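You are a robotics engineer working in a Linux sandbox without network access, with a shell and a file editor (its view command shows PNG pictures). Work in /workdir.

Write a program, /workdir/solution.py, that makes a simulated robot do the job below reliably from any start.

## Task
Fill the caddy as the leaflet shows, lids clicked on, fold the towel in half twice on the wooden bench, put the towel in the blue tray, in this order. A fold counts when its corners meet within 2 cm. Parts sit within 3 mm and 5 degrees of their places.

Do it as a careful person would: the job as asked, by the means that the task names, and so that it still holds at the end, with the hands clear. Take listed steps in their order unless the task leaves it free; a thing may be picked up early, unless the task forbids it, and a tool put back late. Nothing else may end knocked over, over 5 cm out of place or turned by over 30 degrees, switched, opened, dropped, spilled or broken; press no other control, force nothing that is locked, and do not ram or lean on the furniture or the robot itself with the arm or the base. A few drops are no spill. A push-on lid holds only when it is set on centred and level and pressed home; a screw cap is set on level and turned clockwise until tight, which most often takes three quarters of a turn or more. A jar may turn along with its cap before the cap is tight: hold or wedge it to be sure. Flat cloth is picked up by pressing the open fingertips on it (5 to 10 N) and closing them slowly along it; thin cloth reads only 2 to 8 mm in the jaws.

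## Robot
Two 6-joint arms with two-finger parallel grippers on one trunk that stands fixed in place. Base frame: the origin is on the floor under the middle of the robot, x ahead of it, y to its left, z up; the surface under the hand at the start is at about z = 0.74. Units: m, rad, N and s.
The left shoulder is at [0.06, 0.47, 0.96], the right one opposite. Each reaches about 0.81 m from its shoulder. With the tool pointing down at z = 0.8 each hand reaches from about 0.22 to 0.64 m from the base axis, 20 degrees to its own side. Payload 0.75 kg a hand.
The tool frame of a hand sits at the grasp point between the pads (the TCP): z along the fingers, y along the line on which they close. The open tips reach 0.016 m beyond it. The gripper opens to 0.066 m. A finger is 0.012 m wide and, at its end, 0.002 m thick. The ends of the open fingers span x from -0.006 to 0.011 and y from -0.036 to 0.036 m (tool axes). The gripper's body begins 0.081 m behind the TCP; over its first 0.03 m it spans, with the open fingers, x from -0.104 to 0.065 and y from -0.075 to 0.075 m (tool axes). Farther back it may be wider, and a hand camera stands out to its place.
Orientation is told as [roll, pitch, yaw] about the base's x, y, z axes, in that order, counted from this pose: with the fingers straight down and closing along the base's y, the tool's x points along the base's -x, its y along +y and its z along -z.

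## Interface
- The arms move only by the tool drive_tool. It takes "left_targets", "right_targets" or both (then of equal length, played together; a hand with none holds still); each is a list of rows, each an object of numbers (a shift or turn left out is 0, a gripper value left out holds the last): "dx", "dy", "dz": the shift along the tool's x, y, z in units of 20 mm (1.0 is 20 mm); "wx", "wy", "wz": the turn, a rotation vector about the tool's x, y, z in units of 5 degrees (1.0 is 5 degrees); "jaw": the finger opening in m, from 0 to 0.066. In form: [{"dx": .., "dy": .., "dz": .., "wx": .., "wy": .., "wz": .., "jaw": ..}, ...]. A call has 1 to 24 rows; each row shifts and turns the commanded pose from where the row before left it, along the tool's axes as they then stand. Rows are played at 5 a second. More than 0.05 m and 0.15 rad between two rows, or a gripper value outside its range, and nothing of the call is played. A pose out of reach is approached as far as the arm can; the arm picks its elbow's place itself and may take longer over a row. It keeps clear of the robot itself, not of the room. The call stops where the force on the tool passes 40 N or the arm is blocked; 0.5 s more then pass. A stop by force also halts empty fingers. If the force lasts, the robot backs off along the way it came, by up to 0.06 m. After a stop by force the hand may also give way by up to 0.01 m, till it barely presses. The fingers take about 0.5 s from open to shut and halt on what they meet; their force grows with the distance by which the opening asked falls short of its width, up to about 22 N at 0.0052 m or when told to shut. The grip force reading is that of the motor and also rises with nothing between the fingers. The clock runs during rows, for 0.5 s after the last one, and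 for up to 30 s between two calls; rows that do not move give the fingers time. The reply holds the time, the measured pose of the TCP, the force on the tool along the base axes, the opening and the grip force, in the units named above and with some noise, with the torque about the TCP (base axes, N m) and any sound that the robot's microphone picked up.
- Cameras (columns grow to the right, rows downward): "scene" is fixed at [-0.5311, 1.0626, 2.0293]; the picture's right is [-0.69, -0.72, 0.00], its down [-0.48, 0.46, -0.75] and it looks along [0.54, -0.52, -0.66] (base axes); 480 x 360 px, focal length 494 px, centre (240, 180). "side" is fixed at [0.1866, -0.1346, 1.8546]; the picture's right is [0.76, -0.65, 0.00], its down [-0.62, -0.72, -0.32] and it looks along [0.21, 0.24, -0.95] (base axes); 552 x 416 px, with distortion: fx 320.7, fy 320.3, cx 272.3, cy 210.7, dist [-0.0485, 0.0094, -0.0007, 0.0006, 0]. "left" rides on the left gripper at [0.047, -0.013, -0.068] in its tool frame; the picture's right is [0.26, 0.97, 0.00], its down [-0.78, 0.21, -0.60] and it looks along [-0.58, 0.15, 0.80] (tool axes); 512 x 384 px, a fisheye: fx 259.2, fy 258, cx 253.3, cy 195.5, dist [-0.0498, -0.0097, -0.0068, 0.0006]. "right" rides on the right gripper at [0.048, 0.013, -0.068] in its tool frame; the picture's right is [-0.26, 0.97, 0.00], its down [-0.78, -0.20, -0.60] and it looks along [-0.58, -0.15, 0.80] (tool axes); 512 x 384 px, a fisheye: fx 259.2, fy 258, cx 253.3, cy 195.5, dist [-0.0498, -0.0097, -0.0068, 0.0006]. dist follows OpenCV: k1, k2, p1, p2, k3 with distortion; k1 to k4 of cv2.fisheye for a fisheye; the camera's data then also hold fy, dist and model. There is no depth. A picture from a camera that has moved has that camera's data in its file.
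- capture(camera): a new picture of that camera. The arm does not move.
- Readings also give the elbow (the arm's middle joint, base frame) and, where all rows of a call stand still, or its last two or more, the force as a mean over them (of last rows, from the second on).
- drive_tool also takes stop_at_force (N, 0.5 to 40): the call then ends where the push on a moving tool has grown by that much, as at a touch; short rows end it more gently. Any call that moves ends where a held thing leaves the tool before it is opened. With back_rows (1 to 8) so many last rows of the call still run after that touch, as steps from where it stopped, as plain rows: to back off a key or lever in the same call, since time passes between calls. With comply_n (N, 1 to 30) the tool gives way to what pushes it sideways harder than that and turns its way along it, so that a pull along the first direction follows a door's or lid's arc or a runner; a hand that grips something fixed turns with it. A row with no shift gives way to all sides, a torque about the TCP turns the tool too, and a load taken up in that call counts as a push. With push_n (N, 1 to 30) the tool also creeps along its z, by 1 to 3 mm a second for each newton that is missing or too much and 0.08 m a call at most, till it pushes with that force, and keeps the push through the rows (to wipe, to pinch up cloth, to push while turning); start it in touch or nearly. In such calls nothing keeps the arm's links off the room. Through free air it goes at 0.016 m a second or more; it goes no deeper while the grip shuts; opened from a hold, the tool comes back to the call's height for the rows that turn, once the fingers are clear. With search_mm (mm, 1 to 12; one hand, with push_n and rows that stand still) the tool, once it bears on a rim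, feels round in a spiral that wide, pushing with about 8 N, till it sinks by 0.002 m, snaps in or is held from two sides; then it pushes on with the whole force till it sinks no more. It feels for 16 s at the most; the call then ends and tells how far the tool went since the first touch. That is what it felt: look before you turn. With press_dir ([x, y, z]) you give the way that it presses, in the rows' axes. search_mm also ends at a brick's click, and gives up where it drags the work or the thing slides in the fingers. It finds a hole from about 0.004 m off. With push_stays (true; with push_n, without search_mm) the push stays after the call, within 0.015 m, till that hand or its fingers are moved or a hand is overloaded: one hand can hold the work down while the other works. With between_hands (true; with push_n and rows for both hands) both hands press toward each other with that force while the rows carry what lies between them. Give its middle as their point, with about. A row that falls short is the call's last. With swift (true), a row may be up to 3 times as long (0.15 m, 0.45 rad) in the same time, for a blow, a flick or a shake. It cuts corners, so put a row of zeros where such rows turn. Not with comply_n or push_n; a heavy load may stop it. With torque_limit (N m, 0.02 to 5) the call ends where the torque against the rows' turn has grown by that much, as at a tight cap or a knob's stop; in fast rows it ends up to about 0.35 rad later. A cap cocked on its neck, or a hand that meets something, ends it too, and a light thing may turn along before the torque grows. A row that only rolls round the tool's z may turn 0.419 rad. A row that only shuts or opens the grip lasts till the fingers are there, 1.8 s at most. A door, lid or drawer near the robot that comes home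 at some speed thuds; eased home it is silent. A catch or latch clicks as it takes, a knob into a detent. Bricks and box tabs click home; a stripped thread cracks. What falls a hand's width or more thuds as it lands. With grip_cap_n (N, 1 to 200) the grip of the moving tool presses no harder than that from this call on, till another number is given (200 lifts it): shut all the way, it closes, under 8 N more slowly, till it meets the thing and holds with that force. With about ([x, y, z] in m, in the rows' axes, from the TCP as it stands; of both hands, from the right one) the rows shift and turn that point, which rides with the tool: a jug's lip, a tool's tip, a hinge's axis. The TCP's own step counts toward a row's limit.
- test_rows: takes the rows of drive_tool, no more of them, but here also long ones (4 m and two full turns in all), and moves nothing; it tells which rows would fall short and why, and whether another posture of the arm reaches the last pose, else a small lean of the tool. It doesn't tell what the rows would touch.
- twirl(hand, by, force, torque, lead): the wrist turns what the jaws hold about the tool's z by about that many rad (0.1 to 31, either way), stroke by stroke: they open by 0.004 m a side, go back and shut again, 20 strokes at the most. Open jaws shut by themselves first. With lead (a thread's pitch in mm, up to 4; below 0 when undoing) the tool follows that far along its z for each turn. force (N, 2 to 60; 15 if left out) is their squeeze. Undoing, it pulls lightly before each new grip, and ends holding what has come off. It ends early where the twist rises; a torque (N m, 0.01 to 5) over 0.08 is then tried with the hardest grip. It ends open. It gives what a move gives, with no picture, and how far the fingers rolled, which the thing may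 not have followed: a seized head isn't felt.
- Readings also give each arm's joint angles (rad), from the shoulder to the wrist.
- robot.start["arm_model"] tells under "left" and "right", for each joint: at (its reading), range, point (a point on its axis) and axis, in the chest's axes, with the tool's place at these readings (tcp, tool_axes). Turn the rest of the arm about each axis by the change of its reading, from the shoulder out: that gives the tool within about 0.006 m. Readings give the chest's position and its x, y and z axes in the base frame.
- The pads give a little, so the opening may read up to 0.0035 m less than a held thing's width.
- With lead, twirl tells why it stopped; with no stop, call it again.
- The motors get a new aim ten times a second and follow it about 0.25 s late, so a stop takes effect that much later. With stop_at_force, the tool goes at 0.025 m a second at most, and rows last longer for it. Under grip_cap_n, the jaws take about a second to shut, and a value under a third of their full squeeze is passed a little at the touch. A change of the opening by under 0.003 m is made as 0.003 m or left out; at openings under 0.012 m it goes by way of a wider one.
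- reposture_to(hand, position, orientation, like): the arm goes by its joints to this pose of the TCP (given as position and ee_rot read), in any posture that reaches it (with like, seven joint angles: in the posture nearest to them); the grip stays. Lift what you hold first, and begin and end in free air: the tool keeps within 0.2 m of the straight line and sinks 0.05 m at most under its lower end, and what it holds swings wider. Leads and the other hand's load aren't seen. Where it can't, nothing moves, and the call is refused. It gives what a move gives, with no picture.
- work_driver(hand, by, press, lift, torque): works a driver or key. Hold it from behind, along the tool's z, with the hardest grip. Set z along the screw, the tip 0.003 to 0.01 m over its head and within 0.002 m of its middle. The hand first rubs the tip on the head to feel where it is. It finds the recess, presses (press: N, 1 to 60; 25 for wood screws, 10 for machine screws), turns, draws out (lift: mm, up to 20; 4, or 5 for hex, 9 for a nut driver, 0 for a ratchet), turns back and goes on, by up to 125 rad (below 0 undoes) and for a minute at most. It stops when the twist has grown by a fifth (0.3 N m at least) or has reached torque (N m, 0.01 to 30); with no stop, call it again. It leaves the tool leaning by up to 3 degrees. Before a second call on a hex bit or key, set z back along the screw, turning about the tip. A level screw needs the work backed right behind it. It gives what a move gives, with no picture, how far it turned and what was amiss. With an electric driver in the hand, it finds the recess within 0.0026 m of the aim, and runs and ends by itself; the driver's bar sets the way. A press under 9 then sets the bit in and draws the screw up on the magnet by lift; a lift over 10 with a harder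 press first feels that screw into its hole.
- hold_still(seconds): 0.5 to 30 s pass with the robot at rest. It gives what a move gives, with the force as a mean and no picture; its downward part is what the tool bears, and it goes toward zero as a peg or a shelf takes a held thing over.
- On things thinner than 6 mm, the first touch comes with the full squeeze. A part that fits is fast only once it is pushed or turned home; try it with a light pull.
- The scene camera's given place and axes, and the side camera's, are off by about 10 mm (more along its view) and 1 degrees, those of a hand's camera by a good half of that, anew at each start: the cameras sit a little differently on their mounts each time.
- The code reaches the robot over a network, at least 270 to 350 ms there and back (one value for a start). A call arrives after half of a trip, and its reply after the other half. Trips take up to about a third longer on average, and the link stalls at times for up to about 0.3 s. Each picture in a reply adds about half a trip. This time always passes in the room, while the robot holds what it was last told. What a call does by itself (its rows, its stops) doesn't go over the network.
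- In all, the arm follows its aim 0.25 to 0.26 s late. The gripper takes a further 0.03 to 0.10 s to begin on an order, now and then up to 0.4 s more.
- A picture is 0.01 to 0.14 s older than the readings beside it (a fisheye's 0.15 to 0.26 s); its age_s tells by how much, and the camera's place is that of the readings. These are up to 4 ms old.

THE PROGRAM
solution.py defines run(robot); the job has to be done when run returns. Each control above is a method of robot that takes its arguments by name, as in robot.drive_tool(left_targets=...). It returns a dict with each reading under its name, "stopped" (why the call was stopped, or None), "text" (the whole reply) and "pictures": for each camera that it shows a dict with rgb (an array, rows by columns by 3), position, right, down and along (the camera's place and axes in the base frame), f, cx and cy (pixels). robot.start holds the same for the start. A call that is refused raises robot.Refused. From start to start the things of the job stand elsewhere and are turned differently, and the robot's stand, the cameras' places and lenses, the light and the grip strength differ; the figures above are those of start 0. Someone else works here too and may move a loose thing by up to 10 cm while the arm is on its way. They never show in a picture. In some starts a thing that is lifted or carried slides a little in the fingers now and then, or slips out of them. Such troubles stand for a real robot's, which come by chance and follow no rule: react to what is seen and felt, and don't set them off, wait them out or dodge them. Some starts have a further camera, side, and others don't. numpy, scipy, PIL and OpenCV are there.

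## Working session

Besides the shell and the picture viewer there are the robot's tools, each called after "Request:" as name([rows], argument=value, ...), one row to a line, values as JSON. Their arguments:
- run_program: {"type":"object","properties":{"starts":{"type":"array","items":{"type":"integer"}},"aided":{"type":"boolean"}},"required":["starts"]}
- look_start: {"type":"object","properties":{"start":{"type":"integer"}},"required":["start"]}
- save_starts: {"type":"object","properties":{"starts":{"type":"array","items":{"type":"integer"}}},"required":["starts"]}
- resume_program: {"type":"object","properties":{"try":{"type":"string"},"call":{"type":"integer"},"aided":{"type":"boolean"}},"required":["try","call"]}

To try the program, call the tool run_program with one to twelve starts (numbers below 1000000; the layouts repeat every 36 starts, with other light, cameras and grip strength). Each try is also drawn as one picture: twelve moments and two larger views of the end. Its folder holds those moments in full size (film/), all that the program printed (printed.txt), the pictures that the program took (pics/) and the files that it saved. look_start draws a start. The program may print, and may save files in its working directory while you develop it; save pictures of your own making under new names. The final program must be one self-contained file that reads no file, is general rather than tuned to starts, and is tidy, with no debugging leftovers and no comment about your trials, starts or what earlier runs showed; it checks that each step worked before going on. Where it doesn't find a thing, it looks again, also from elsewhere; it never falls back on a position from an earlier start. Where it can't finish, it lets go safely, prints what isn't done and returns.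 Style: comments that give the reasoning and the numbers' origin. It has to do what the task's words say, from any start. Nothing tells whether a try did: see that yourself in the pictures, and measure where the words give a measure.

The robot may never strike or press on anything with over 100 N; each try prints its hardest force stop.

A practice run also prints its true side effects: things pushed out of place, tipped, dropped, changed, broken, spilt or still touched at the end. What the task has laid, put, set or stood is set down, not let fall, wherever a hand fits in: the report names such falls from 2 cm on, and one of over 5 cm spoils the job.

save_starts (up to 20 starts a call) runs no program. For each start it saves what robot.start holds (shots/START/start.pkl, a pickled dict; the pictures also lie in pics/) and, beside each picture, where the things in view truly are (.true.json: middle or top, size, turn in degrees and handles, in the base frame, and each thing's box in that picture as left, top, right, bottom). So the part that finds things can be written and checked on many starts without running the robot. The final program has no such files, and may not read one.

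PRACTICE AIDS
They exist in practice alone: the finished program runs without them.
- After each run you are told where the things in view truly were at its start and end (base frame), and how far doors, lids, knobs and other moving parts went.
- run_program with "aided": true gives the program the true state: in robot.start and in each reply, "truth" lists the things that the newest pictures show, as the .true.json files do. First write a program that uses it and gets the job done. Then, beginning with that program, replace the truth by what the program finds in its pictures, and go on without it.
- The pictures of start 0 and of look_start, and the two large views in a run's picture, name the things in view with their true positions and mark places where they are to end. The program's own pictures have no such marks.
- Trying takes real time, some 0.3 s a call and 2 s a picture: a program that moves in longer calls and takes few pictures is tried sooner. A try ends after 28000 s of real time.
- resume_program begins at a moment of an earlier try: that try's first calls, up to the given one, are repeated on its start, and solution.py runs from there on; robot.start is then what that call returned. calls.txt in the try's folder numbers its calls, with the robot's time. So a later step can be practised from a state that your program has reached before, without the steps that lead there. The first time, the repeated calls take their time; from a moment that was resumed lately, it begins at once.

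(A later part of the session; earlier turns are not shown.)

```bash
cd /workdir; cat src/h_caddy.py
```

```text
# ---------------------------------------------------------------- room for the left hand

GRIP_POINT = np.array([0.003, 0, 0.008])    # the middle of the pads, in tool axes
# Boxes round the gripper's body (tool axes, mm): its rail, the bracket across it, the camera, the motor and wrist.
BODY = np.array([[[-30, -75, -111], [30, 75, -74]], [[-104, -30, -140], [65, 30, -81]],
                 [[35, -28, -95], [65, 3, -60]], [[-45, -45, -240], [45, 45, -111]]]) / 1000


def grip_pose(point, yaw, lean):
    axes = tool_axes(yaw, lean)
    return point - axes @ GRIP_POINT, axes


def yaw_of(axes):
    return angle_of(axes[:, 1]) - 90 * DEG


def hand_gap(points, opening):
    """How far these points (tool axes) are from the hand."""
    body = np.maximum(np.maximum(BODY[:, 0] - points[:, None], points[:, None] - BODY[:, 1]), 0)
    x, y, z = points[:, 0], np.abs(points[:, 1]) - opening / 2, points[:, 2]
    levels, *bounds = FINGER[::-1].T / 1000
    x0, x1, y0, y1 = (np.interp(z, levels, bound) for bound in bounds)
    finger = np.maximum([np.maximum(x0 - x, x - x1), np.maximum(y0 - y, y - y1), z - TIP], 0)
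    return np.minimum(np.linalg.norm(body, axis=2).min(1), np.linalg.norm(finger, axis=0))


def surfaces(things):
    return np.vstack([thing.world(thing.hull()) for thing in things])


def room(pose, opening, points, rise=0.0):
    """The least gap from the hand to these points or the bench, in this pose and on the way up from it."""
    position, axes = pose
    points = points[np.linalg.norm((points - position)[:, :2], axis=1) < 0.22] - position
    points = np.vstack([points - UP * z for z in np.arange(0, rise + 1e-6, 0.012)])
    lowest = position[2] + (BODY * axes[2]).min(1).sum(1).min()
    return hand_gap(points @ axes, opening).min(initial=lowest - BENCH_Z)


def reaches(arm, position, axes, spare=SPARE_REACH):
    """Whether the arm gets to this pose with its elbow up, its wrist well bent and no joint near its end."""
    if arm.spare_reach(position, axes) < spare:
        return False
    wrist = position - axes[:, 2] * arm.hand_length - arm.shoulder
    bearing = angle_of(wrist)
    joints, reached = arm.solve(position, axes, np.array([-bearing, 0.4, 1.4, 0, 1.2, wrap(yaw_of(axes) - bearing)]))
    return (reached and math.hypot(*wrist[:2]) > 0.13 and joints[4] > 0.2 and abs(joints[3]) < 1.1
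            and (arm.limits[2:, 0] + 0.12 < joints[2:]).all() and (joints[2:] < arm.limits[2:, 1] - 0.12).all()
            and not arm.meets_body(joints))


def best_yaw(arm, point, lean, usual, opening, points, rise, spare=SPARE_REACH):
    """The most room that the hand can have at this point, up to 10 mm, and the yaw nearest the usual one for it."""
    best = -1.0, None
    for aside in sorted(range(-170, 181, 10), key=abs):
        if best[0] >= 0.010 - abs(aside) * 2e-5:
            break
        position, axes = grip_pose(point, usual + aside * DEG, lean)
        merit = min(room((position, axes), opening, points, rise), 0.010) - abs(aside) * 2e-5
        if merit > best[0] and reaches(arm, position + UP * rise, axes, spare - 0.01) and reaches(arm, position, axes, spare):
            best = merit, usual + aside * DEG
    return best


def way_over(arm, pose, points, below):
    """Poses that lead up and across to over this one, clear of the points. The load hangs so far below the TCP."""
    (start, first), (end, last) = arm.goal, pose
    # The wrist cannot roll past the way that points back at the shoulder, so it turns the other way round.
    bearings = [angle_of(position - arm.shoulder) for position in (start, end)]
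    yaws = [bearing + wrap(yaw_of(axes) - bearing) for bearing, axes in zip(bearings, (first, last))]
    tilts = [turn_of(about_z(-yaw) @ axes @ TOOL_DOWN) for yaw, axes in zip(yaws, (first, last))]
    way = []
    for t in np.linspace(0, 1, 9):
        axes = about_z(yaws[0] + (yaws[1] - yaws[0]) * t) @ turn(tilts[0] + (tilts[1] - tilts[0]) * t) @ TOOL_DOWN
        way.append((start + (end - start) * t, axes))
    under = np.any([np.linalg.norm((points - position)[:, :2], axis=1) < 0.06 for position, _ in way], 0)
    level = min(max(start[2], end[2], points[under, 2].max(initial=BENCH_Z) + below + 0.018), 1.06)
    while level < 1.05 and min(room((at_height(position, level), axes), OPEN, points) for position, axes in way) < 0.015:
        level += 0.015
    poses = []
    for position, axes in way:
        position = at_height(position, level)
        while arm.spare_reach(position, axes) < 0.002:      # higher up the arm reaches less far
            position = position - unit((position - arm.shoulder) * [1, 1, 0]) * 0.003
        poses.append((position, axes))
    return poses


# ---------------------------------------------------------------- what goes where

class Item:
    """A step of the leaflet: the part, the hole that it goes to, and how it is held and set."""

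    def __init__(self, name, outline, colour, hole, grip, rise=0.0, entry=Caddy.TOP - Caddy.FLOOR):
        self.part = Part(name, outline, colour)
        self.place = Caddy.HOLES[hole] + UP * rise    # its foot when home, in the caddy's axes
        self.grip = grip        # the pads hold it this far over its foot
        self.entry = entry      # it starts to enter the hole, or to go over the neck, this far from home
        self.is_lid = rise > 0
        self.wide, self.loose = 2 * self.part.radius + 0.018, 2 * self.part.radius + 0.007    # to take it, to let it go
        self.rise = self.part.height - grip + 0.025     # so much higher, the fingertips are clear of it
        self.home = False

    def grip_point(self, part):
        return part.world(UP * self.grip) if part.lies else part.foot + UP * self.grip

    def fills(self, opening):
        return -0.004 < opening - 2 * self.part.radius < 0.002     # the pads give a little


def leaflet_steps():
    """As the leaflet shows them, with the label in front: bottles at the back, shakers, then red and blue lids."""
    return ([Item('syrup bottle', BOTTLE, 'orange', 0, 0.062), Item('oil bottle', BOTTLE, 'yellow', 1, 0.062),
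             Item('sugar shaker', SHAKER, 'white', 2, 0.040), Item('cocoa shaker', SHAKER, 'brown', 3, 0.040)]
            + [Item('bottle lid', BOTTLE_LID, 'red', hole, 0.020, 0.0893, 0.0112) for hole in (0, 1)]
            + [Item('shaker lid', SHAKER_LID, 'blue', hole, 0.0115, 0.0561, 0.008) for hole in (2, 3)])


def label_share(view, caddy, others):
    """How much of the caddy's front is white where the label belongs; None if the view doesn't show that."""
    points = caddy.world([[-caddy.HALF, y, z] for y in np.linspace(-0.04, 0.04, 15) for z in (0.012, 0.017, 0.022)])
    eye = view.camera.position
    pixels = view.camera.project(points)
    shown = (sample(view.clear, pixels, cv2.BORDER_CONSTANT) > 0.99) & unblocked(points, eye, others, 0.003)
    if caddy.local(eye)[0] > -caddy.HALF or np.linalg.norm(pixels[21] - pixels[23]) < 2.0 or shown.mean() < 0.4:
        return None
    # The sides lie in shadow, so it is told by its want of colour and not by its brightness.
    return np.mean(sample(view.tint[..., 0], pixels[shown]) < 0.06)


# ---------------------------------------------------------------- filling the caddy

# The left hand's lookouts over the parts: place, yaw and lean. All are above the leaflet's ridge.
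PART_LOOKOUTS = [((0.54, 0.46, 1.04), 0, 20), ((0.46, 0.50, 1.03), 0, 0), ((0.28, 0.46, 1.03), 0, 0)]
MORE_LOOKOUTS = [((0.40, 0.32, 1.03), 40, 0), ((0.56, 0.34, 1.04), 30, 15), ((0.55, 0.58, 1.04), -30, 15),
                 ((0.38, 0.60, 1.03), -30, 0)]
# Leans for a grip, best first, and the reach to be spared with each. The farthest parts need the last ones.
LEANS = ([(lean * DEG, SPARE_REACH) for lean in (15, 20, 25, 10, 30, 35, 5, 0, 40, 45, 50)]
         + [(lean * DEG, 0.004) for lean in (35, 40, 45, 50, 55, 60)])
UPRIGHT = (0.012, 0.012, 1e-4)      # how far a standing part may seem to be tilted, by the camera's error (rad)
LYING = (0.012, 0.012, 0.05)        # one on its side may also point another way
# A quarter turn of the hand goes between these leans, in which its camera or its bracket is just clear of the bench.
FORWARD, BACKWARD = 50 * DEG, -40 * DEG
PARTS_AREA = np.array([0.54, 0.42, BENCH_Z]), (0.36, 0.30)     # the bench's left half: middle and half sizes


class Astray(Trouble):
    """Something isn't where it was last seen: a new look may help."""


class Filler:
    """The left hand's work on the caddy, and what it knows of the things there."""

    def __init__(self, rig):
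        self.rig, self.arm, self.items = rig, rig.left, leaflet_steps()
        self.caddy = self.leaflet = None
        self.oriented = False               # whether the caddy's front is known
        self.loose = {}                     # item -> its part where it stands on the bench
        self.item = self.held = None        # what is in the hand, and its part in the tool's axes
        self.fallen = set()                 # the names of parts that have slipped from it

    # -------- the things

    def things(self, but=None):
        return [*filter(None, [self.caddy, self.leaflet]), *(part for item, part in self.loose.items() if item is not but)]

    @property
    def load(self):
        """The held part where it now is."""
        return self.held.at(self.arm.position + self.arm.axes @ self.held.foot, self.arm.axes @ self.held.axes)

    @load.setter
    def load(self, part):
        self.held = part.at((part.foot - self.arm.position) @ self.arm.axes, self.arm.axes.T @ part.axes)

    def look_out(self, lookouts):
        views = []
        for place, yaw, lean in lookouts:
            self.move((np.array(place), tool_axes(yaw * DEG, lean * DEG)), rest=2)
            self.rig.robot.tag='parts'  #D
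            views.append(self.rig.look(self.arm))
            if self.item:
                views[-1].hide(surfaces([self.load]))
        return views

    def find_all(self, views, *finders):
        """Looks for the caddy and the loose parts in these views. True if all of them are there."""
        middle, slack = PARTS_AREA
        guess = either(self.caddy, FilledCaddy(Caddy(middle), [])).at(middle - AHEAD * 0.1)
        caddy = find_block(views, guess, (0.26, 0.24), 42 * DEG)
        if caddy is None:
            return False
        self.caddy, self.loose = caddy, {}
        wanted = [item for item in self.items if not item.home and item is not self.item]
        # White is the least telling paint, so the sugar comes after all that has a white label.
        wanted.sort(key=lambda item: (item.is_lid, item.part.colour == 'white'))
        for find, item in itertools.product(finders, wanted):
            part = item not in self.loose and find(views, item.part, self.things(), middle, slack)
            if part:
                self.loose[item] = part
        return len(self.loose) == len(wanted)

    def look_over(self, views=()):
        """Finds everything anew, from above."""
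        self.rise()
        views = [*views, *self.look_out(PART_LOOKOUTS)]
        if not self.find_all(views, find_part):
            self.find_all(views + self.look_out(MORE_LOOKOUTS), find_part, find_toppled)
        for t in self.things(): tell(self.rig,'found',t,0,self.rig.robot.truth)  #D

    def find_front(self):
        """Turns the caddy's axes so that the label is in front, looking at one side after the other."""
        if self.caddy is None:
            raise Astray('the caddy is nowhere to be seen')
        for quarter in (0, 2, 1, 3):
            bearing = angle_of(self.caddy.axes[:, 0]) + quarter * 90 * DEG
            caddy, share = self.caddy.at(self.caddy.foot, about_z(bearing)), None
            for aslant in (0, 45, -45, 60, -60):
                yaw, back = bearing + aslant * DEG, 0.05 + abs(aslant) / 900
                pose = grip_pose(at_height(caddy.world([-caddy.HALF, 0, 0]) - along(yaw) * back, 0.93), yaw, 10 * DEG)
                if share is None and reaches(self.arm, *pose) and room(pose, OPEN, surfaces(self.things())) > 0.02:
                    self.travel(pose)
                    self.rig.robot.tag='label'  #D
                    view, others = self.rig.look(self.arm), list(self.loose.values())
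                    found, agrees = fit(view, caddy, others, (0.004, 0.004, 0.002), (0.01, 0.01, 0.02))
                    share = label_share(view, found, others) if agrees > 0.55 else None
                    print('label',quarter,aslant,agrees,share)  #D
            if either(share, 0.0) > 0.4:
                self.caddy, self.oriented = caddy, True
                return
        raise Astray("the caddy's label is nowhere to be seen")

    # -------- moving

    def move(self, *poses, **options):
        self.follow(self.arm.path(*poses, **options))

    def follow(self, rows, free=True):
        arm, item = self.arm, self.item
        done = self.rig.play({arm: rows}, free)
        if item and not item.fills(arm.opening):
            show(self.rig,arm,'LOST')  #D
            self.item = self.held = None
            self.fallen.add(item.part.name)
            self.rig.grip([arm], [item.wide] * 3)
            raise Astray(f'the {item.part.name} slipped out of the fingers')
        if not done and 'out of reach' not in self.rig.text:
            raise Astray('the left hand met something')

    def travel(self, pose, jaw=None):
        below = max(-(surfaces([self.held]) @ axes[2]).min() for axes in (self.arm.axes, pose[1])) if self.item else TIP
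        poses = way_over(self.arm, pose, surfaces(self.things()), below)
        self.move(*poses, pose, step=0.03, jaw=jaw, rest=2)

    def rise(self):
        """Goes straight up, over everything on the bench."""
        position, axes = self.arm.goal
        if position[2] < 1.0:
            self.move(way_over(self.arm, (at_height(position, 1.02), axes), np.zeros((0, 3)), 0)[-1], rest=0)

    def sink(self, pose, heights):
        """Comes down to so high over the pose, step by step.

        A joint that turns back sticks for 2 to 4 mm, but steps that all go down bring the miss under 1 mm.
        """
        for height in heights:
            for _ in range(3):
                self.move((pose[0] + UP * height, pose[1]), step=0.012)
                if self.arm.position[2] < pose[0][2] + height * 1.2 + 0.0018:
                    break

    def press(self, pose, height, push=0.0):
        """Takes the load down to so high over the pose, where it may meet something. Returns how high it stays."""
        end = pose[0] + UP * height, pose[1]
        self.follow(self.arm.path(end, step=0.005, rest=0) + [(*end, 0.0, push)] * (2 if push else 1), free=False)
        print('   press',round(height,4),push,((self.load.foot-pose[0]-pose[1]@self.held.foot)*1000).round(1),self.arm.force,self.arm.opening)  #D
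        return (self.load.foot - pose[0] - pose[1] @ self.held.foot)[2]

    def holding_over(self, foot, yaw):
        """The pose with this yaw in which the held part stands upright on that foot."""
< truncated lines 284-339 >
...gle_of(part.axes[:, 2]) - yaw, math.pi)
            self.sink(grip_pose(item.grip_point(part), yaw, lean), heights)
            self.rig.robot.tag='at'  #D
            part, agrees = fit(self.rig.look(self.arm), part, others, (0.002, 0.002, 0.0015), LYING if part.lies else UPRIGHT)
            tell(self.rig,'at',part,agrees)  #D
            if agrees < 0.5:
                raise Astray(f'the {part.name} has moved')
            self.load = part
            miss = self.held.world(UP * item.grip) - GRIP_POINT
            print('   grip miss',(miss*1000).round(1))  #D
            if (np.abs(miss) < [0.002, 0.0035, 0.0028]).all():
                break
        else:
            raise Astray(f'the fingers do not get round the {part.name}')
        self.rig.grip([self.arm], [item.loose - 0.003, 0, 0, 0])
        self.item, self.held = item, self.held.at(self.held.foot - [0, miss[1], 0])     # the pads centre it
        del self.loose[item]
        self.move((self.arm.goal[0] + UP * 0.02, None), step=0.01)

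    def release(self, gap):
        """Lets go and rises. The fingers share out the gap that they have to the neighbours."""
        item, self.item, self.held = self.item, None, None
        self.rig.grip([self.arm], [item.loose + max(0.0, gap - 0.0035)] * 3)
        self.move((self.arm.goal[0] + UP * item.rise, None), step=0.015)

    def see_load(self, view):
        """Measures how the part sits in the fingers: it may have slid down or swung between the pads."""
        arm = self.arm
        fits = [fit(view, self.load, [], (0.002 * size, 0.0005, 0.003 * size), (0.012, 0.04 * size, 1e-4), arm.axes,
                    arm.position + arm.axes @ GRIP_POINT) for size in (1, 3)]
        part, agrees = fits[1] if fits[1][1] > fits[0][1] + 0.08 else fits[0]
        tell(self.rig,'held',part,agrees); before=self.held  #D
        if agrees > 0.45:
            self.load = part
        print('    slid',((self.held.foot-before.foot)*1000).round(1),round(self.lean/DEG,1),[round(f[1],2) for f in fits])  #D

    def free_spots(self, near, points):
        """The spots of the bench within easy reach: first those that are near and well clear of the points."""
        # The towel lies right of y = 0.31; the bench's left edge is 0.65 m from its middle.
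        spots = np.mgrid[0.32:0.66:0.02, 0.35:self.rig.bench[1] + 0.60:0.02, BENCH_Z:1].reshape(3, -1).T
        gaps = np.array([np.linalg.norm((points - spot)[:, :2], axis=1).min() for spot in spots])
        return spots[np.argsort(np.linalg.norm(spots - near, axis=1) + 8 * np.maximum(0.055 - gaps, 0))]

    def touch_down(self, pose):
        """Lowers the load onto the bench, whose height is known to some 5 mm only, and eases off."""
        self.sink(pose, (0.016, 0.010))
        for height in (0.004, 0.0, -0.004, -0.008):
            stays = self.press(pose, height)
            if stays > height + 0.0025:
                break
        load = self.load
        self.press(pose, stays)
        return load

    def put_down(self):
        """Stands the held part on a free spot."""
        arm, item, points = self.arm, self.item, surfaces(self.things())
        # In the most leaned grips the hand is nowhere farther than a few millimetres from the bench itself.
        enough = min(0.006, room(grip_pose(UP * (BENCH_Z + item.grip), 0, self.lean), item.wide, points) - 0.001)
        for spot in self.free_spots(self.load.foot if self.lean > -10 * DEG else arm.shoulder, points):
            gap, yaw = best_yaw(arm, spot + UP * item.grip, self.lean, angle_of(spot - arm.shoulder), item.wide, points, 0.06)
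            if gap > enough and self.stands_free(spot, points):
                break
        else:
            raise Trouble(f'there is no room to put the {item.part.name} down')
        print('park',spot,round(yaw/DEG),round(self.lean/DEG),gap)  #D
        self.travel(self.holding_over(spot + UP * 0.03, yaw))
        self.rig.robot.tag='park'  #D
        self.see_load(self.rig.look(arm))
        self.loose[item] = item.part.at(at_height(self.touch_down(self.holding_over(spot, yaw)).foot, BENCH_Z))
        self.release(gap)

    def stands_free(self, spot, points):
        return np.linalg.norm((points - spot)[:, :2], axis=1).min() > self.item.part.radius + 0.006

    # -------- standing up a part that has fallen

    def grip_room(self, item, point, yaw, lean, points):
        """The room that the hand has in this grip; negative if the arm doesn't get there."""
        position, axes = grip_pose(point, yaw, lean)
        gap = room((position, axes), item.wide, points, 0.04)
        return gap if gap < 0.002 or all(reaches(self.arm, position + UP * z, axes, 0.006) for z in (0, 0.04)) else -1.0

    def lay_down(self, lean):
        """Lays the held part on its side, at a spot where the hand can take it again to stand it up."""
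        arm, item, points = self.arm, self.item, surfaces(self.things())
        top = (tool_axes(0, lean) @ self.held.axes)[0, 2]     # positive if it will point ahead of the hand
        asides = (90, -90, 105, -105, 75, -75, 125, -125, 40, -40, 0)   # the wrist can do both leans best sideways
        for spot, aside in itertools.product(self.free_spots(arm.shoulder, points), asides):
            point, yaw = spot + UP * item.part.radius, angle_of(spot - arm.shoulder) + aside * DEG
            axis = spot + np.linspace(-item.grip, item.part.height - item.grip, 4)[:, None] * along(yaw) * top
            if (all(self.stands_free(place, points) for place in axis)
                    and all(self.grip_room(item, point, yaw, each, points) > 0.004
                            for each in (BACKWARD if top > 0 else FORWARD, lean))):
                break
        else:
            raise Trouble(f'there is no room to turn the {item.part.name} over')
        print('lay',spot,round(yaw/DEG),round(lean/DEG),top)  #D
        position, axes = grip_pose(point, yaw, lean)
        self.travel((position + UP * 0.03, axes))
        self.loose[item] = self.touch_down((position, axes))
        self.release(0.008)

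    def stand_up(self, item):
        """Takes a lying part with the fingers leaned towards its foot, and stands it up by a quarter turn of the hand.

        Where it lies badly for that, it is taken in any lean and first laid elsewhere.
        """
        part, points = self.loose[item], surfaces(self.things(item))
        top = angle_of(part.axes[:, 2])
        turning = [(top + math.pi, FORWARD), (top, BACKWARD)]
        shifting = [(yaw, lean * DEG) for lean in (15, 0, 30, -15, 45, -30) for yaw in (top, top + math.pi)]
        for yaw, lean in turning + shifting:
            if self.grip_room(item, item.grip_point(part), yaw, lean, points) > 0.003:
                break
        else:
            raise Trouble(f'the {part.name} has fallen where the hand cannot take it')
        print('stand',part.name,part.foot,round(top/DEG),round(yaw/DEG),round(lean/DEG))  #D
        self.hover(item, yaw, lean)
        self.pick_up(item, yaw, lean)
        if (yaw, lean) in turning:
            self.put_down()
        else:
            self.lay_down(lean)

    def tip_over(self, item):
        """Lays a lid that is upside down on its side: the first half of the way to upright."""
        arm, point, points = self.arm, item.grip_point(self.loose[item]), surfaces(self.things(item))
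        for lean in (FORWARD, BACKWARD):
            gap, yaw = best_yaw(arm, point, lean, angle_of(point - arm.shoulder), item.wide, points, item.rise, 0.006)
            if gap > 0.002:
                print('tip',round(yaw/DEG),round(lean/DEG),gap)  #D
                self.hover(item, yaw, lean)
                self.pick_up(item, yaw, lean)
                self.held = self.held.reversed()
                return self.lay_down(FORWARD + BACKWARD - lean)
        raise Trouble(f'the {item.part.name} is upside down where the hand cannot turn it')

    # -------- setting it in

    def sight(self, slack):
        """Where the held part's foot belongs. One picture shows both, so the camera's own error drops out."""
        item, view = self.item, self.rig.look(self.arm)
        self.see_load(view)
        others = [self.load, *self.loose.values()]
        caddy, whole = fit(view, self.caddy, others, slack, (0.012, 0.012, 0.025))
        tell(self.rig,'caddy',caddy,whole)  #D
        # The parts have a millimetre of play in their holes, so the one thing that takes the load is fitted alone.
        place = caddy.world(item.place)
        base, *rest = sorted(caddy.pieces(), key=lambda thing: np.linalg.norm((thing.foot - place)[:2]))
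        swing = 1e-4 if item.is_lid else 0.01
        found, agrees = fit(view, base, rest + others, (0.001,) * 3, (0.008, 0.008, swing), pivot=place)
        tell(self.rig,'vessel',found,agrees)  #D
        if whole < 0.42 or max(whole, agrees) < 0.56:      # in the wrong place, half of the edges agree at most
            raise Astray('the caddy has moved')
        print('   off',((self.load.foot-place)*1000).round(1),'place',place)  #D
        return caddy, found.world(base.local(place)) if agrees > 0.5 else place

    def enter(self, place, yaw, aside):
        """Starts the part into its hole or over its neck. Returns the pose in which it is home, or None if it catches."""
        item = self.item
        # The arm gives outward when it presses, so an aim 1 mm inward is the middle of what goes in.
        aim = place - unit((place - self.arm.shoulder) * [1, 1, 0]) * 0.001 + aside
        pose = self.holding_over(aim, yaw)
        for _ in range(3):
            self.sink(pose, item.entry + np.array([0.009, 0.006, 0.003]))
            print('   gate',((self.load.foot-aim-UP*item.entry)*1000).round(1))  #D
            if np.linalg.norm((self.load.foot - aim)[:2]) < 0.0012:
                break
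        depth = min(0.005, item.entry / 2)
        self.press(pose, item.entry - 0.001)
        return pose if self.press(pose, item.entry - depth) < item.entry - depth / 2 else None

    def push_home(self, pose):
        """True once a lid has clicked, which takes 6 to 16 N, or a vessel stands on its hole's floor."""
        if not self.item.is_lid:
            self.press(pose, 0.005)
            for push in (2, 6):
                if self.press(pose, 0.0, push) < 0.003:
                    return True
            # Close to its own body the robot holds the hand back. What is well in its hole slides home by itself.
            return self.arm.force[2] < 6 and self.press(pose, 0.0) < 0.010
        for push in (4, 10, 16, 22):
            if 'snap' not in self.rig.text:
                self.press(pose, 0.0, push)
        return 'snap' in self.rig.text

    def check_home(self, item, place):
        for _ in range(3):
            self.rig.robot.tag='after'  #D
            part, agrees = fit(self.rig.look(self.arm), item.part.at(place), self.things(), (0.004, 0.004, 0.003), UPRIGHT)
            tell(self.rig,'after',part,agrees)  #D
            if agrees > 0.45:
                item.home = True
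                self.caddy.inside = self.caddy.inside + [item.part.at(item.place)]
                return
            self.move((self.arm.goal[0] + UP * 0.015, None), jaw=OPEN, rest=2)     # a finger may still be on it
        raise Astray(f'the {part.name} has not stayed in its place')

    def set_in(self):
        item = self.item
        gap, yaw = self.set_yaw(item, self.lean)
        print('set',gap,yaw and np.degrees(yaw))  #D
        if gap < 0.001:
            return self.put_down()
        # The first look is from over everything in the caddy, in case that has been moved.
        self.caddy = self.caddy.at(at_height(self.caddy.foot, BENCH_Z))
        place = self.caddy.world(item.place)
        level = max(place[2] + item.entry + 0.035, surfaces([self.caddy])[:, 2].max() + 0.018)
        self.travel(self.holding_over(at_height(place, level), yaw))
        self.rig.robot.tag='over'  #D
        caddy, place = self.sight((0.006, 0.006, 0.003))
        self.caddy = caddy.at(caddy.foot, about_z(angle_of(caddy.axes[:, 0])))
        for attempt in range(6):
            self.sink(self.holding_over(place + UP * item.entry, yaw), (0.022, 0.013))
            caddy, place = self.sight((0.004, 0.004, 0.002))
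            # A picture tells little of the distance, so the height stays as first seen.
            self.caddy = caddy.at(at_height(caddy.foot, self.caddy.foot[2]), about_z(angle_of(caddy.axes[:, 0])))
            pose = self.enter(place, yaw, along(attempt * 2.4) * 0.0012 * (attempt > 1))
            if pose and self.push_home(pose):
                self.press(pose, (self.load.foot - place)[2])   # eases off, so that the hand doesn't jerk on opening
                self.release(gap)
                return self.check_home(item, place)
            print('CAUGHT')  #D
            self.follow(self.arm.path((self.arm.goal[0] + UP * (item.entry + 0.01 - (self.load.foot - place)[2]), None),
                                      step=0.008), free=False)
        self.put_down()

    # -------- the whole step

    def keep_trying(self, step, done):
        """Repeats the step until it is done, looking everything over whenever something has gone astray."""
        trouble = None
        for _ in range(12):
            try:
                if trouble:
                    self.look_over()
                    trouble = None
                step()
            except Astray as error:
                print('ASTRAY',error)  #D
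                trouble = error
            if done():
                return
        raise either(trouble, Trouble('a part does not go home'))

    def bring(self, item):
        if self.item is None:
            if item not in self.loose:
                raise Astray(f'the {item.part.name} is nowhere to be seen')
            if self.loose[item].lies:
                return self.stand_up(item)
            yaw, lean, direct = self.plan_grip(item)
            print('plan',item.part.name,self.loose[item].foot,round(yaw/DEG),round(lean/DEG),direct,self.rig.robot.last['t'])  #D
            view = self.hover(item, yaw, lean)
            if item.is_lid: shows_hollow(view, self.loose[item])  #D
            if item.is_lid and item.part.name in self.fallen and shows_hollow(view, self.loose[item]):
                return self.tip_over(item)
            self.pick_up(item, yaw, lean)
            if not direct:
                return self.put_down()
        self.set_in()

    def get_bearings(self, views):
        """Finds the leaflet, the caddy and the parts, and which way round the caddy stands."""
        self.leaflet = find_block(views, Leaflet(self.rig.bench + [0.2, 0.02, 0]), (0.15, 0.2), 21 * DEG)
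        self.look_over(views[::2])
        self.keep_trying(self.find_front, lambda: self.oriented)

    def fill(self):
        self.get_bearings(survey(self.rig))
        for item in self.items:
            self.keep_trying(lambda: self.bring(item), lambda: item.home)
        self.rise()
```

```bash
cd /workdir; sed -n 283,342p src/h_caddy.py; cat src/d_find.py src/i_run.py
```

```text
        """The pose with this yaw in which the held part stands upright on that foot."""
        axes = tool_axes(yaw, self.lean)
        axes = turn(np.cross(axes @ self.held.axes[:, 2], UP)) @ axes
        return foot - axes @ self.held.foot, axes

    @property
    def lean(self):
        return math.asin(-self.held.axes[0, 2])

    # -------- taking a part

    def set_yaw(self, item, lean):
        """Room and yaw for setting the item in. The camera is best on the caddy's front side, over the low shakers."""
        point = self.caddy.world(item.place) + UP * item.grip
        others = [thing for thing in self.things(item) if thing is not self.caddy] + self.caddy.pieces()
        others = [thing for thing in others if np.linalg.norm((thing.foot - point)[:2]) > 0.01]     # but the lid's vessel
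        return best_yaw(self.arm, point, lean, angle_of(self.caddy.axes[:, 0]), item.loose, surfaces(others), 0.06)

    def plan_grip(self, item):
        """Yaw and lean for taking the item, and whether it can go into the caddy in that grip."""
        arm, point, points = self.arm, self.loose[item].world(UP * item.grip), surfaces(self.things(item))
        plans = []
        for lean, spare in LEANS:
            gap, yaw = best_yaw(arm, point, lean, angle_of(point - arm.shoulder), item.wide, points, item.rise, spare)
            if yaw is None:
                continue
            gap -= abs(lean - LEANS[0][0]) * 0.003
            strain = max(0.0, SPARE_REACH - arm.spare_reach(*grip_pose(point, yaw, lean)))
            plans.append((0.4 * (gap - strain / 5), yaw, lean, False))      # a second grip has to win some room
            if gap > 0.003 and lean < 36 * DEG:
                plans.append((min(gap, self.set_yaw(item, lean)[0] + 0.003), yaw, lean, True))
                if plans[-1][0] > 0.008:
                    break
        if not plans:
            raise Trouble(f'the {item.part.name} is out of reach')
        return max(plans)[1:]

    def hover(self, item, yaw, lean):
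        """Goes over the part and finds it exactly. Returns the view."""
        part = self.loose[item]
        self.travel(grip_pose(item.grip_point(part) + UP * item.rise, yaw, lean), item.wide)
        self.rig.robot.tag='above'  #D
        view = self.rig.look(self.arm)
        part, agrees = max((fit(view, part, self.things(item), (slack, slack, 0.003), LYING if part.lies else UPRIGHT)
                            for slack in (0.004, 0.008)), key=lambda pair: pair[1])
        tell(self.rig,'above',part,agrees)  #D
        if agrees < 0.58:   # two thirds or more of a part's edges show where it is, half at most where it isn't
            raise Astray(f'the {part.name} has moved')
        self.loose[item] = part
        return view

    def pick_up(self, item, yaw, lean):
        """Comes down from over the part, takes it and lifts it."""
        part, others = self.loose[item], self.things(item)
        for heights in ((0.012, 0.005, 0.0), (0.025, 0.012, 0.005, 0.0), (0.025, 0.012, 0.005, 0.0)):
            if part.lies:
                yaw += wrap(angle_of(part.axes[:, 2]) - yaw, math.pi)
            self.sink(grip_pose(item.grip_point(part), yaw, lean), heights)
            self.rig.robot.tag='at'  #D
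            part, agrees = fit(self.rig.look(self.arm), part, others, (0.002, 0.002, 0.0015), LYING if part.lies else UPRIGHT)


# ---------------------------------------------------------------- finding the rigid things

def likeness(view, solid, feet, bearings):
    """How well the view's paints match the solid, standing at each of these places: 1.5 at best, 0 if unseen."""
    cos, sin = np.cos(bearings)[:, None], np.sin(bearings)[:, None]
    total = 0.0
    for points, paint, weight in solid.marks():
        x, y, z = points.T
        places = feet[:, None] + np.dstack([x * cos - y * sin, x * sin + y * cos, z + 0 * cos])
        total = total + weight * view.at(places, view.paints[paint]).mean(1)
    return total


def places_round(middle, slack, step):
    xs, ys = (np.arange(-round(side / step), round(side / step) + 1) * step for side in np.broadcast_to(slack, 2))
    return np.array([[x, y, 0] for x in xs for y in ys]) + middle


def settle_on_edges(views, scores, solid, others, slack, swing=0.0):
    """Fits the solid in the two views that match it best. Returns it upright on the bench, or None."""
    fits = [fit(views[i], solid, others, (slack, slack, 0.002), (0.01, 0.01, swing + 1e-4))
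            for i in np.argsort(scores)[::-1][:2] if scores[i] > 0.45]
    fits = [found for found, share in fits if share > 0.55]
    settle_on_edges.debug = np.round(scores, 1), len(fits)  #D
    if not fits:
        return None
    return solid.at(at_height(np.mean([found.foot for found in fits], 0), BENCH_Z), about_z(angle_of(fits[0].axes[:, 0])))


def find_block(views, guess, slack, swing):
    """The caddy or the leaflet, up to so far from the guess and turned by up to so much; or None."""
    for step, twist in ((0.012, 7 * DEG), (0.003, 2 * DEG)):
        feet = places_round(guess.foot, slack, step)
        bearings = angle_of(guess.axes[:, 0]) + np.arange(-round(swing / twist), round(swing / twist) + 1) * twist
        feet, bearings = np.repeat(feet, len(bearings), 0), np.tile(bearings, len(feet))
        scores = np.array([likeness(view, guess, feet, bearings) for view in views])
        best = np.argmax(np.maximum(scores, -0.2).sum(0))
        guess, slack, swing = guess.at(feet[best], about_z(bearings[best])), step, twist
    return settle_on_edges(views, scores[:, best], guess, [], 0.004, 2 * DEG)


def find_part(views, part, others, middle, slack):
    """The part, standing on the bench up to so far from the middle and clear of the other things; or None."""
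    feet = places_round(at_height(middle, BENCH_Z), slack, 0.004)
    for other in others:
        feet = feet[other.gap(feet + UP * 0.004) > part.radius - 0.008]
    # Only places where some view shows the body's paint are worth the full test.
    low = feet + UP * min(part.height * 0.7, 0.02)
    feet = feet[np.any([view.at(low + unit((view.camera.position - low) * [1, 1, 0]) * part.radius * 0.8,
                                view.paints[part.colour]) > 0 for view in views], 0)]
    if not len(feet):
        return None
    eyes = [view.camera.position for view in views]
    scores = np.array([likeness(view, part, feet, np.arctan2(eye[1] - feet[:, 1], eye[0] - feet[:, 0]))
                       for view, eye in zip(views, eyes)])
    # Telling what hides each place is costly, so that is done for the thousand likeliest ones alone.
    likeliest = np.argsort(-(np.maximum(scores, 0) ** 2).sum(0))[:1000]
    feet = feet[likeliest]
    scores = scores[:, likeliest] * [unblocked(feet + UP * part.height / 2, eye, others, 0.0) for eye in eyes]
    # A view from afar is blurred and its aim less sure, so it counts less.
    nearness = np.array([np.minimum(1, 0.35 / np.linalg.norm(feet - view.camera.position, axis=1)) ** 2 for view in views])
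    total = (np.where(scores > 0, scores ** 2, scores) * nearness).sum(0)
    for _ in range(3):
        best = np.argmax(total)
        found = settle_on_edges(views, scores[:, best], part.at(feet[best]), others, 0.003)
        if found and scores[:, best].max() > 0.7:
            return found
        total[np.linalg.norm(feet - feet[best], axis=1) < 0.025] = -np.inf
    return None


def find_toppled(views, part, others, middle, slack):
    """The part, lying on its side up to so far from the middle; or None."""
    guess, feet = Toppled(part), places_round(at_height(middle, BENCH_Z), slack, 0.005)
    for other in others:
        feet = feet[other.gap(feet + UP * 0.01) > 0.003]
    feet = feet[np.any([view.at(feet + UP * part.radius, view.paints[part.colour]) > 0 for view in views], 0)]
    if not len(feet):
        return None
    bearings = np.arange(0, 360, 12) * DEG
    scores = np.array([[likeness(view, guess, feet, np.full(len(feet), bearing)) for bearing in bearings] for view in views])
    total = (np.sign(scores) * scores ** 2).sum(0)
    fits = []
    for _ in range(4):
        k, best = np.unravel_index(np.argmax(total), total.shape)
        lying = guess.at(feet[best], about_z(bearings[k])).as_part()
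        shown = [views[i] for i in np.argsort(scores[:, k, best])[::-1][:2] if scores[i, k, best] > 0.4]
        for either_way in (lying, lying.reversed()) * bool(shown):
            found, shares = zip(*(fit(view, either_way, others, (0.005, 0.005, 0.002), (0.01, 0.01, 0.12),
                                      pivot=lying.world(UP * part.height / 2)) for view in shown))
            fits.append((np.mean(shares), found[np.argmax(shares)]))
            print('    toppled?',part.name,feet[best],round(bearings[k]/DEG),scores[:,k,best].round(1),np.round(shares,2))  #D
        total[:, np.linalg.norm(feet - feet[best], axis=1) < 0.015] = -np.inf
    share, found = max(fits, key=lambda pair: pair[0], default=(0, None))
    return found if share > 0.55 else None


def shows_hollow(view, lid):
    """Whether the lid is upside down: its wall then shows darker inside the rim, where otherwise its top is even."""
    rim, within = (view.at(lid.world(circle(lid.radius - inset, lid.height, np.arange(36) * 10 * DEG)[0]), view.tint[..., 2])
                   for inset in (0.0018, 0.005))
    print('    hollow',np.percentile(rim-within,[25,50,75]).round(3))  #D
    return np.median(rim - within) > 0.07


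# ---------------------------------------------------------------- the job

def let_go(rig, filler):
    """Sets down what the hands hold and takes them up, clear of the work."""
    try:
        if filler.item:
            filler.put_down()
        arms = [arm for arm in rig.arms if arm.jaw < 0.001 and not filler.item]     # shut on the towel
        if arms:
            rig.play({arm: arm.path(holding(arm, at_height(arm.goal[0], BENCH_Z + 0.035), arm.goal[1]), step=0.012)
                      for arm in arms}, free=False)
            release_cloth(rig, arms)
        rig.play({arm: arm.path(holding(arm, at_height(arm.goal[0], max(arm.goal[0][2], 0.95)), arm.goal[1]), step=0.015)
                  for arm in rig.arms})
    except (Trouble, rig.robot.Refused) as trouble:
        print(f'The hands could not be cleared: {trouble}.')


def run(robot):
    rig = Rig(robot)
    filler = Filler(rig)
    undone = ['filling the caddy', 'the first fold', 'the second fold', 'putting the towel in the tray']
    try:
        filler.fill()
        undone.pop(0)
        ends, tray = first_fold(rig, filler.caddy)
        undone.pop(0)
        packet, corners_meet = second_fold(rig, draw_aside(rig, ends, tray))
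        undone.pop(0)
        put_in_tray(rig, packet, tray)
        print('Done: the caddy is filled and the folded towel lies in the tray.' if corners_meet else
              "The caddy is filled and the towel is in the tray, but the second fold's corners were not seen to meet.")
    except (Trouble, robot.Refused) as trouble:
        print(f"Stopped, as {trouble}. Not done: {', '.join(undone)}.")
        let_go(rig, filler)
```

```bash
cd /workdir; cat dev/sol_drop.py; cut -c1-190 runs/099_start2150/out.txt | head -70
```

```text
exec(open('/workdir/dev/x.py').read())
import time
def run(robot):
    sp=Spy(robot)
    try:
        rig=Rig(sp); f=Filler(rig); f.get_bearings(survey(rig)); n=startno()
        item=f.items[[0,2,4,6,1,3,4,6,2,5,3,7][n%12]]
        yaw,lean,direct=f.plan_grip(item); f.hover(item,yaw,lean); f.pick_up(item,yaw,lean)
        foot=f.load.foot.copy(); pos,axes=f.arm.goal; rng=np.random.default_rng(n)
        # test state: let it fall, tilted
        tilt=(60 if item.part.name=='shaker lid' else 35)*DEG
        yaw=angle_of(pos-f.arm.shoulder); to=pos+UP*rng.uniform(0.05,0.08)
        f.move((pos+UP*0.08,None),(to+UP*0.02,tool_axes(yaw,lean+(tilt if lean<30*DEG else -tilt))),(to,None))
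        rig.grip([f.arm],[OPEN]*8); f.item=f.held=None; f.fallen.add(item.part.name)
        def state():
            sp.capture(camera='scene'); return [(t['centre'],t.get('tilt')) for t in sp.thing(item.part.name)]
        print('DROPPED',item.part.name,state())
        class Ok(Exception): pass
        def set_in(): raise Ok
        f.set_in=set_in
        t0=time.process_time()
        try:
            f.look_over()
            if item.is_lid:     # the one that fell
                same=[i for i in f.items if i.part.name==item.part.name]
                item=min(same,key=lambda i:np.linalg.norm(f.loose[i].foot-foot)-f.loose[i].lies if i in f.loose else -2)
            f.keep_trying(lambda:f.bring(item),lambda:False)
        except Ok: print('RESULT ok',item.part.name,state(),sp.last['t'],round(time.process_time()-t0))
        except Trouble as e: print('RESULT STOP',e,state(),sp.last['t'],round(time.process_time()-t0))
    finally: sp.save()
[15] found caddy q=0.00 tilt=[0. 0.] err [ 0.2 -3.4  0. ] true [0.359, 0.385, 0.755] tilt 0
[15] found leaflet q=0.00 tilt=[0. 0.] 
[15] found syrup bottle q=0.00 tilt=[0. 0.] err [-1.2 -3.  -0. ] true [0.441, 0.527, 0.799] tilt 0
[15] found oil bottle q=0.00 tilt=[0. 0.] err [ 0.6 -3.6 -0. ] true [0.483, 0.385, 0.799] tilt 0
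[15] found cocoa shaker q=0.00 tilt=[0. 0.] err [-0.8 -1.3  0. ] true [0.722, 0.312, 0.772] tilt 0
[15] found sugar shaker q=0.00 tilt=[0. 0.] err [2.8 0.2 0. ] true [0.732, 0.539, 0.772] tilt 0
[15] found bottle lid q=0.00 tilt=[0. 0.] err [ 0.9 -2.9 -0.1] true [0.506, 0.32, 0.757] tilt 0
[15] found bottle lid q=0.00 tilt=[0. 0.] err [-0.4 -2.1 -0.1] true [0.444, 0.627, 0.757] tilt 0
[15] found shaker lid q=0.00 tilt=[0. 0.] err [-0.5 -2.1  0.2] true [0.359, 0.54, 0.747] tilt 0
[15] found shaker lid q=0.00 tilt=[0. 0.] err [ 2.5 -0.1  0.2] true [0.604, 0.439, 0.747] tilt 0
label 0 0 0.9715447154471545 1.0
[20] above bottle lid q=1.00 tilt=[-0.5 -0.2] err [-1.9  0.3  0.2] true [0.506, 0.32, 0.757] tilt 0
[24] at bottle lid q=1.00 tilt=[-0.9 -1. ] err [-2.3  0.7  0.1] true [0.506, 0.32, 0.757] tilt 0
   grip miss [0.1 1.3 0.6]
[28] heard: thud
DROPPED bottle lid [([0.444, 0.627, 0.757], 0), ([0.516, 0.306, 0.757], 0)]
[30] left hand out of reach, approached as far as the arm can: row 1 (row 1: joint 6 at its end (1 is at the shoulder); short by 0.027 m and 0.035 rad)
[31] left hand out of reach, approached as far as the arm can: row 2 (row 2: joint 6 at its end (1 is at the shoulder); short by 0.031 m and 0.07 rad)
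[33] left hand out of reach, approached as far as the arm can: row 3 (row 3: joint 6 at its end (1 is at the shoulder); short by 0.025 m and 0.105 rad)
[35] left hand out of reach, approached as far as the arm can: row 1 (row 1: joint 6 at its end (1 is at the shoulder); short by 0.021 m and 0.052 rad)
[37] left hand out of reach, approached as far as the arm can: row 1 (row 1: joint 6 at its end (1 is at the shoulder); short by 0.016 m and 0.105 rad)
[39] left hand out of reach, approached as far as the arm can: row 1 (row 1: joint 6 at its end (1 is at the shoulder); short by 0.02 m and 0.122 rad)
[44] found caddy q=0.00 tilt=[0. 0.] err [-10.8  -6.    0. ] true [0.359, 0.385, 0.755] tilt 0
[44] found leaflet q=0.00 tilt=[0. 0.] 
[44] found syrup bottle q=0.00 tilt=[0. 0.] err [-10.8  -6.5  -0. ] true [0.441, 0.527, 0.799] tilt 0
[44] found oil bottle q=0.00 tilt=[0. 0.] err [-11.   -4.2  -0. ] true [0.483, 0.385, 0.799] tilt 0
[44] found cocoa shaker q=0.00 tilt=[0. 0.] err [-12.5   5.4   0. ] true [0.722, 0.312, 0.772] tilt 0
[44] found sugar shaker q=0.00 tilt=[0. 0.] err [-15.1  -3.6   0. ] true [0.732, 0.539, 0.772] tilt 0
[44] found bottle lid q=0.00 tilt=[0. 0.] err [-10.8  -5.9  -0.1] true [0.444, 0.627, 0.757] tilt 0
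[44] found bottle lid q=0.00 tilt=[0. 0.] err [-11.5  -4.9  -0.1] true [0.516, 0.306, 0.757] tilt 0
[44] found shaker lid q=0.00 tilt=[0. 0.] err [-8.3  5.5  0.2] true [0.604, 0.439, 0.747] tilt 0
[44] found shaker lid q=0.00 tilt=[0. 0.] err [-11.2  -6.3   0.2] true [0.359, 0.54, 0.747] tilt 0
plan bottle lid [0.5045 0.3011 0.74  ] 49 15 True 83.2
[45] left hand out of reach, approached as far as the arm can: row 1 (row 1: joint 4 at its end (1 is at the shoulder); short by 0.007 m and 0.087 rad)
[46] above bottle lid q=0.00 tilt=[0. 0.] err [-11.5  -4.9  -0.1] true [0.516, 0.306, 0.757] tilt 0
ASTRAY the bottle lid has moved
[47] left hand out of reach, approached as far as the arm can: row 6 (row 6: joint 4 at its end (1 is at the shoulder); short by 0.023 m and 0.07 rad)
[49] left hand out of reach, approached as far as the arm can: row 1 (row 1: joint 4 at its end (1 is at the shoulder); short by 0.006 m and 0.087 rad)
[51] left hand out of reach, approached as far as the arm can: row 1 (row 1: joint 4 at its end (1 is at the shoulder); short by 0.012 m and 0.052 rad)
[53] left hand out of reach, approached as far as the arm can: row 1 (row 1: joint 4 at its end (1 is at the shoulder); short by 0.021 m and 0.087 rad)
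[55] left hand out of reach, approached as far as the arm can: row 1 (row 1: joint 4, 6 at its end (1 is at the shoulder); short by 0.021 m and 0.087 rad)
[60] found caddy q=0.00 tilt=[0. 0.] err [-11.   -6.2   0. ] true [0.359, 0.385, 0.755] tilt 0
[60] found leaflet q=0.00 tilt=[0. 0.] 
[60] found syrup bottle q=0.00 tilt=[0. 0.] err [-9.4  2.8 -0. ] true [0.441, 0.527, 0.799] tilt 0
[60] found oil bottle q=0.00 tilt=[0. 0.] err [-11.1  -1.5  -0. ] true [0.483, 0.385, 0.799] tilt 0
[60] found cocoa shaker q=0.00 tilt=[0. 0.] err [-13.9  -1.3   0. ] true [0.722, 0.312, 0.772] tilt 0
[60] found sugar shaker q=0.00 tilt=[0. 0.] err [-13.7  -1.9   0. ] true [0.732, 0.539, 0.772] tilt 0
[60] found bottle lid q=0.00 tilt=[0. 0.] err [-11.7  -0.5  -0.1] true [0.516, 0.306, 0.757] tilt 0
[60] found bottle lid q=0.00 tilt=[0. 0.] err [-11.   -0.8  -0.1] true [0.444, 0.627, 0.757] tilt 0
[60] found shaker lid q=0.00 tilt=[0. 0.] err [-10.6  -1.    0.2] true [0.604, 0.439, 0.747] tilt 0
[60] found shaker lid q=0.00 tilt=[0. 0.] err [-11.4  -6.6   0.2] true [0.359, 0.54, 0.747] tilt 0
plan bottle lid [0.433  0.6262 0.74  ] -7 15 True 114.1
[61] left hand out of reach, approached as far as the arm can: row 1 (row 1: joint 4 at its end (1 is at the shoulder); short by 0.005 m and 0.087 rad)
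[62] above bottle lid q=0.98 tilt=[0.1 0.5] err [-10.7  -5.8  -1.3] true [0.444, 0.627, 0.757] tilt 0
    hollow [0.024 0.089 0.175]
    hollow [0.024 0.089 0.175]
tip -58 50 0.0084
[63] left hand out of reach, approached as far as the arm can: row 1 (row 1: joint 4 at its end (1 is at the shoulder); short by 0.003 m and 0.052 rad)
[64] above bottle lid q=1.00 tilt=[0.4 0.7] err [-10.7  -5.9  -1.1] true [0.444, 0.627, 0.757] tilt 0
[68] at bottle lid q=0.28 tilt=[0.2 0.9] err [ 14.6 -12.3  -0.1] true [0.418, 0.633, 0.757] tilt 0
ASTRAY the bottle lid has moved
[70] left hand out of reach, approached as far as the arm can: row 11 (row 11: joint 4, 6 at its end (1 is at the shoulder); short by 0.01 m and 0.052 rad)
[74] left hand out of reach, approached as far as the arm can: row 1 (row 1: joint 4, 6 at its end (1 is at the shoulder); short by 0.035 m and 0.087 rad)
[76] left hand out of reach, approached as far as the arm can: row 1 (row 1: joint 4, 6 at its end (1 is at the shoulder); short by 0.024 m and 0.087 rad)
[78] left hand out of reach, approached as far as the arm can: row 1 (row 1: joint 4, 6 at its end (1 is at the shoulder); short by 0.032 m and 0.105 rad)
    toppled? syrup bottle [0.44 0.49 0.74] 96 [ 0.   0.5  0.5  0.5  0.5  0.  -0.4] [0.31 0.27]
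    toppled? syrup bottle [0.44 0.49 0.74] 96 [ 0.   0.5  0.5  0.5  0.5  0.  -0.4] [0.34 0.36]
    toppled? syrup bottle [0.43  0.535 0.74 ] 300 [ 0.  -0.3 -0.2 -0.1 -0.1 -0.2  0.5] [0.34]
    toppled? syrup bottle [0.43  0.535 0.74 ] 300 [ 0.  -0.3 -0.2 -0.1 -0.1 -0.2  0.5] [0.27]
[83] found caddy q=0.00 tilt=[0. 0.] err [-10.8  -6.    0. ] true [0.359, 0.385, 0.755] tilt 0
```

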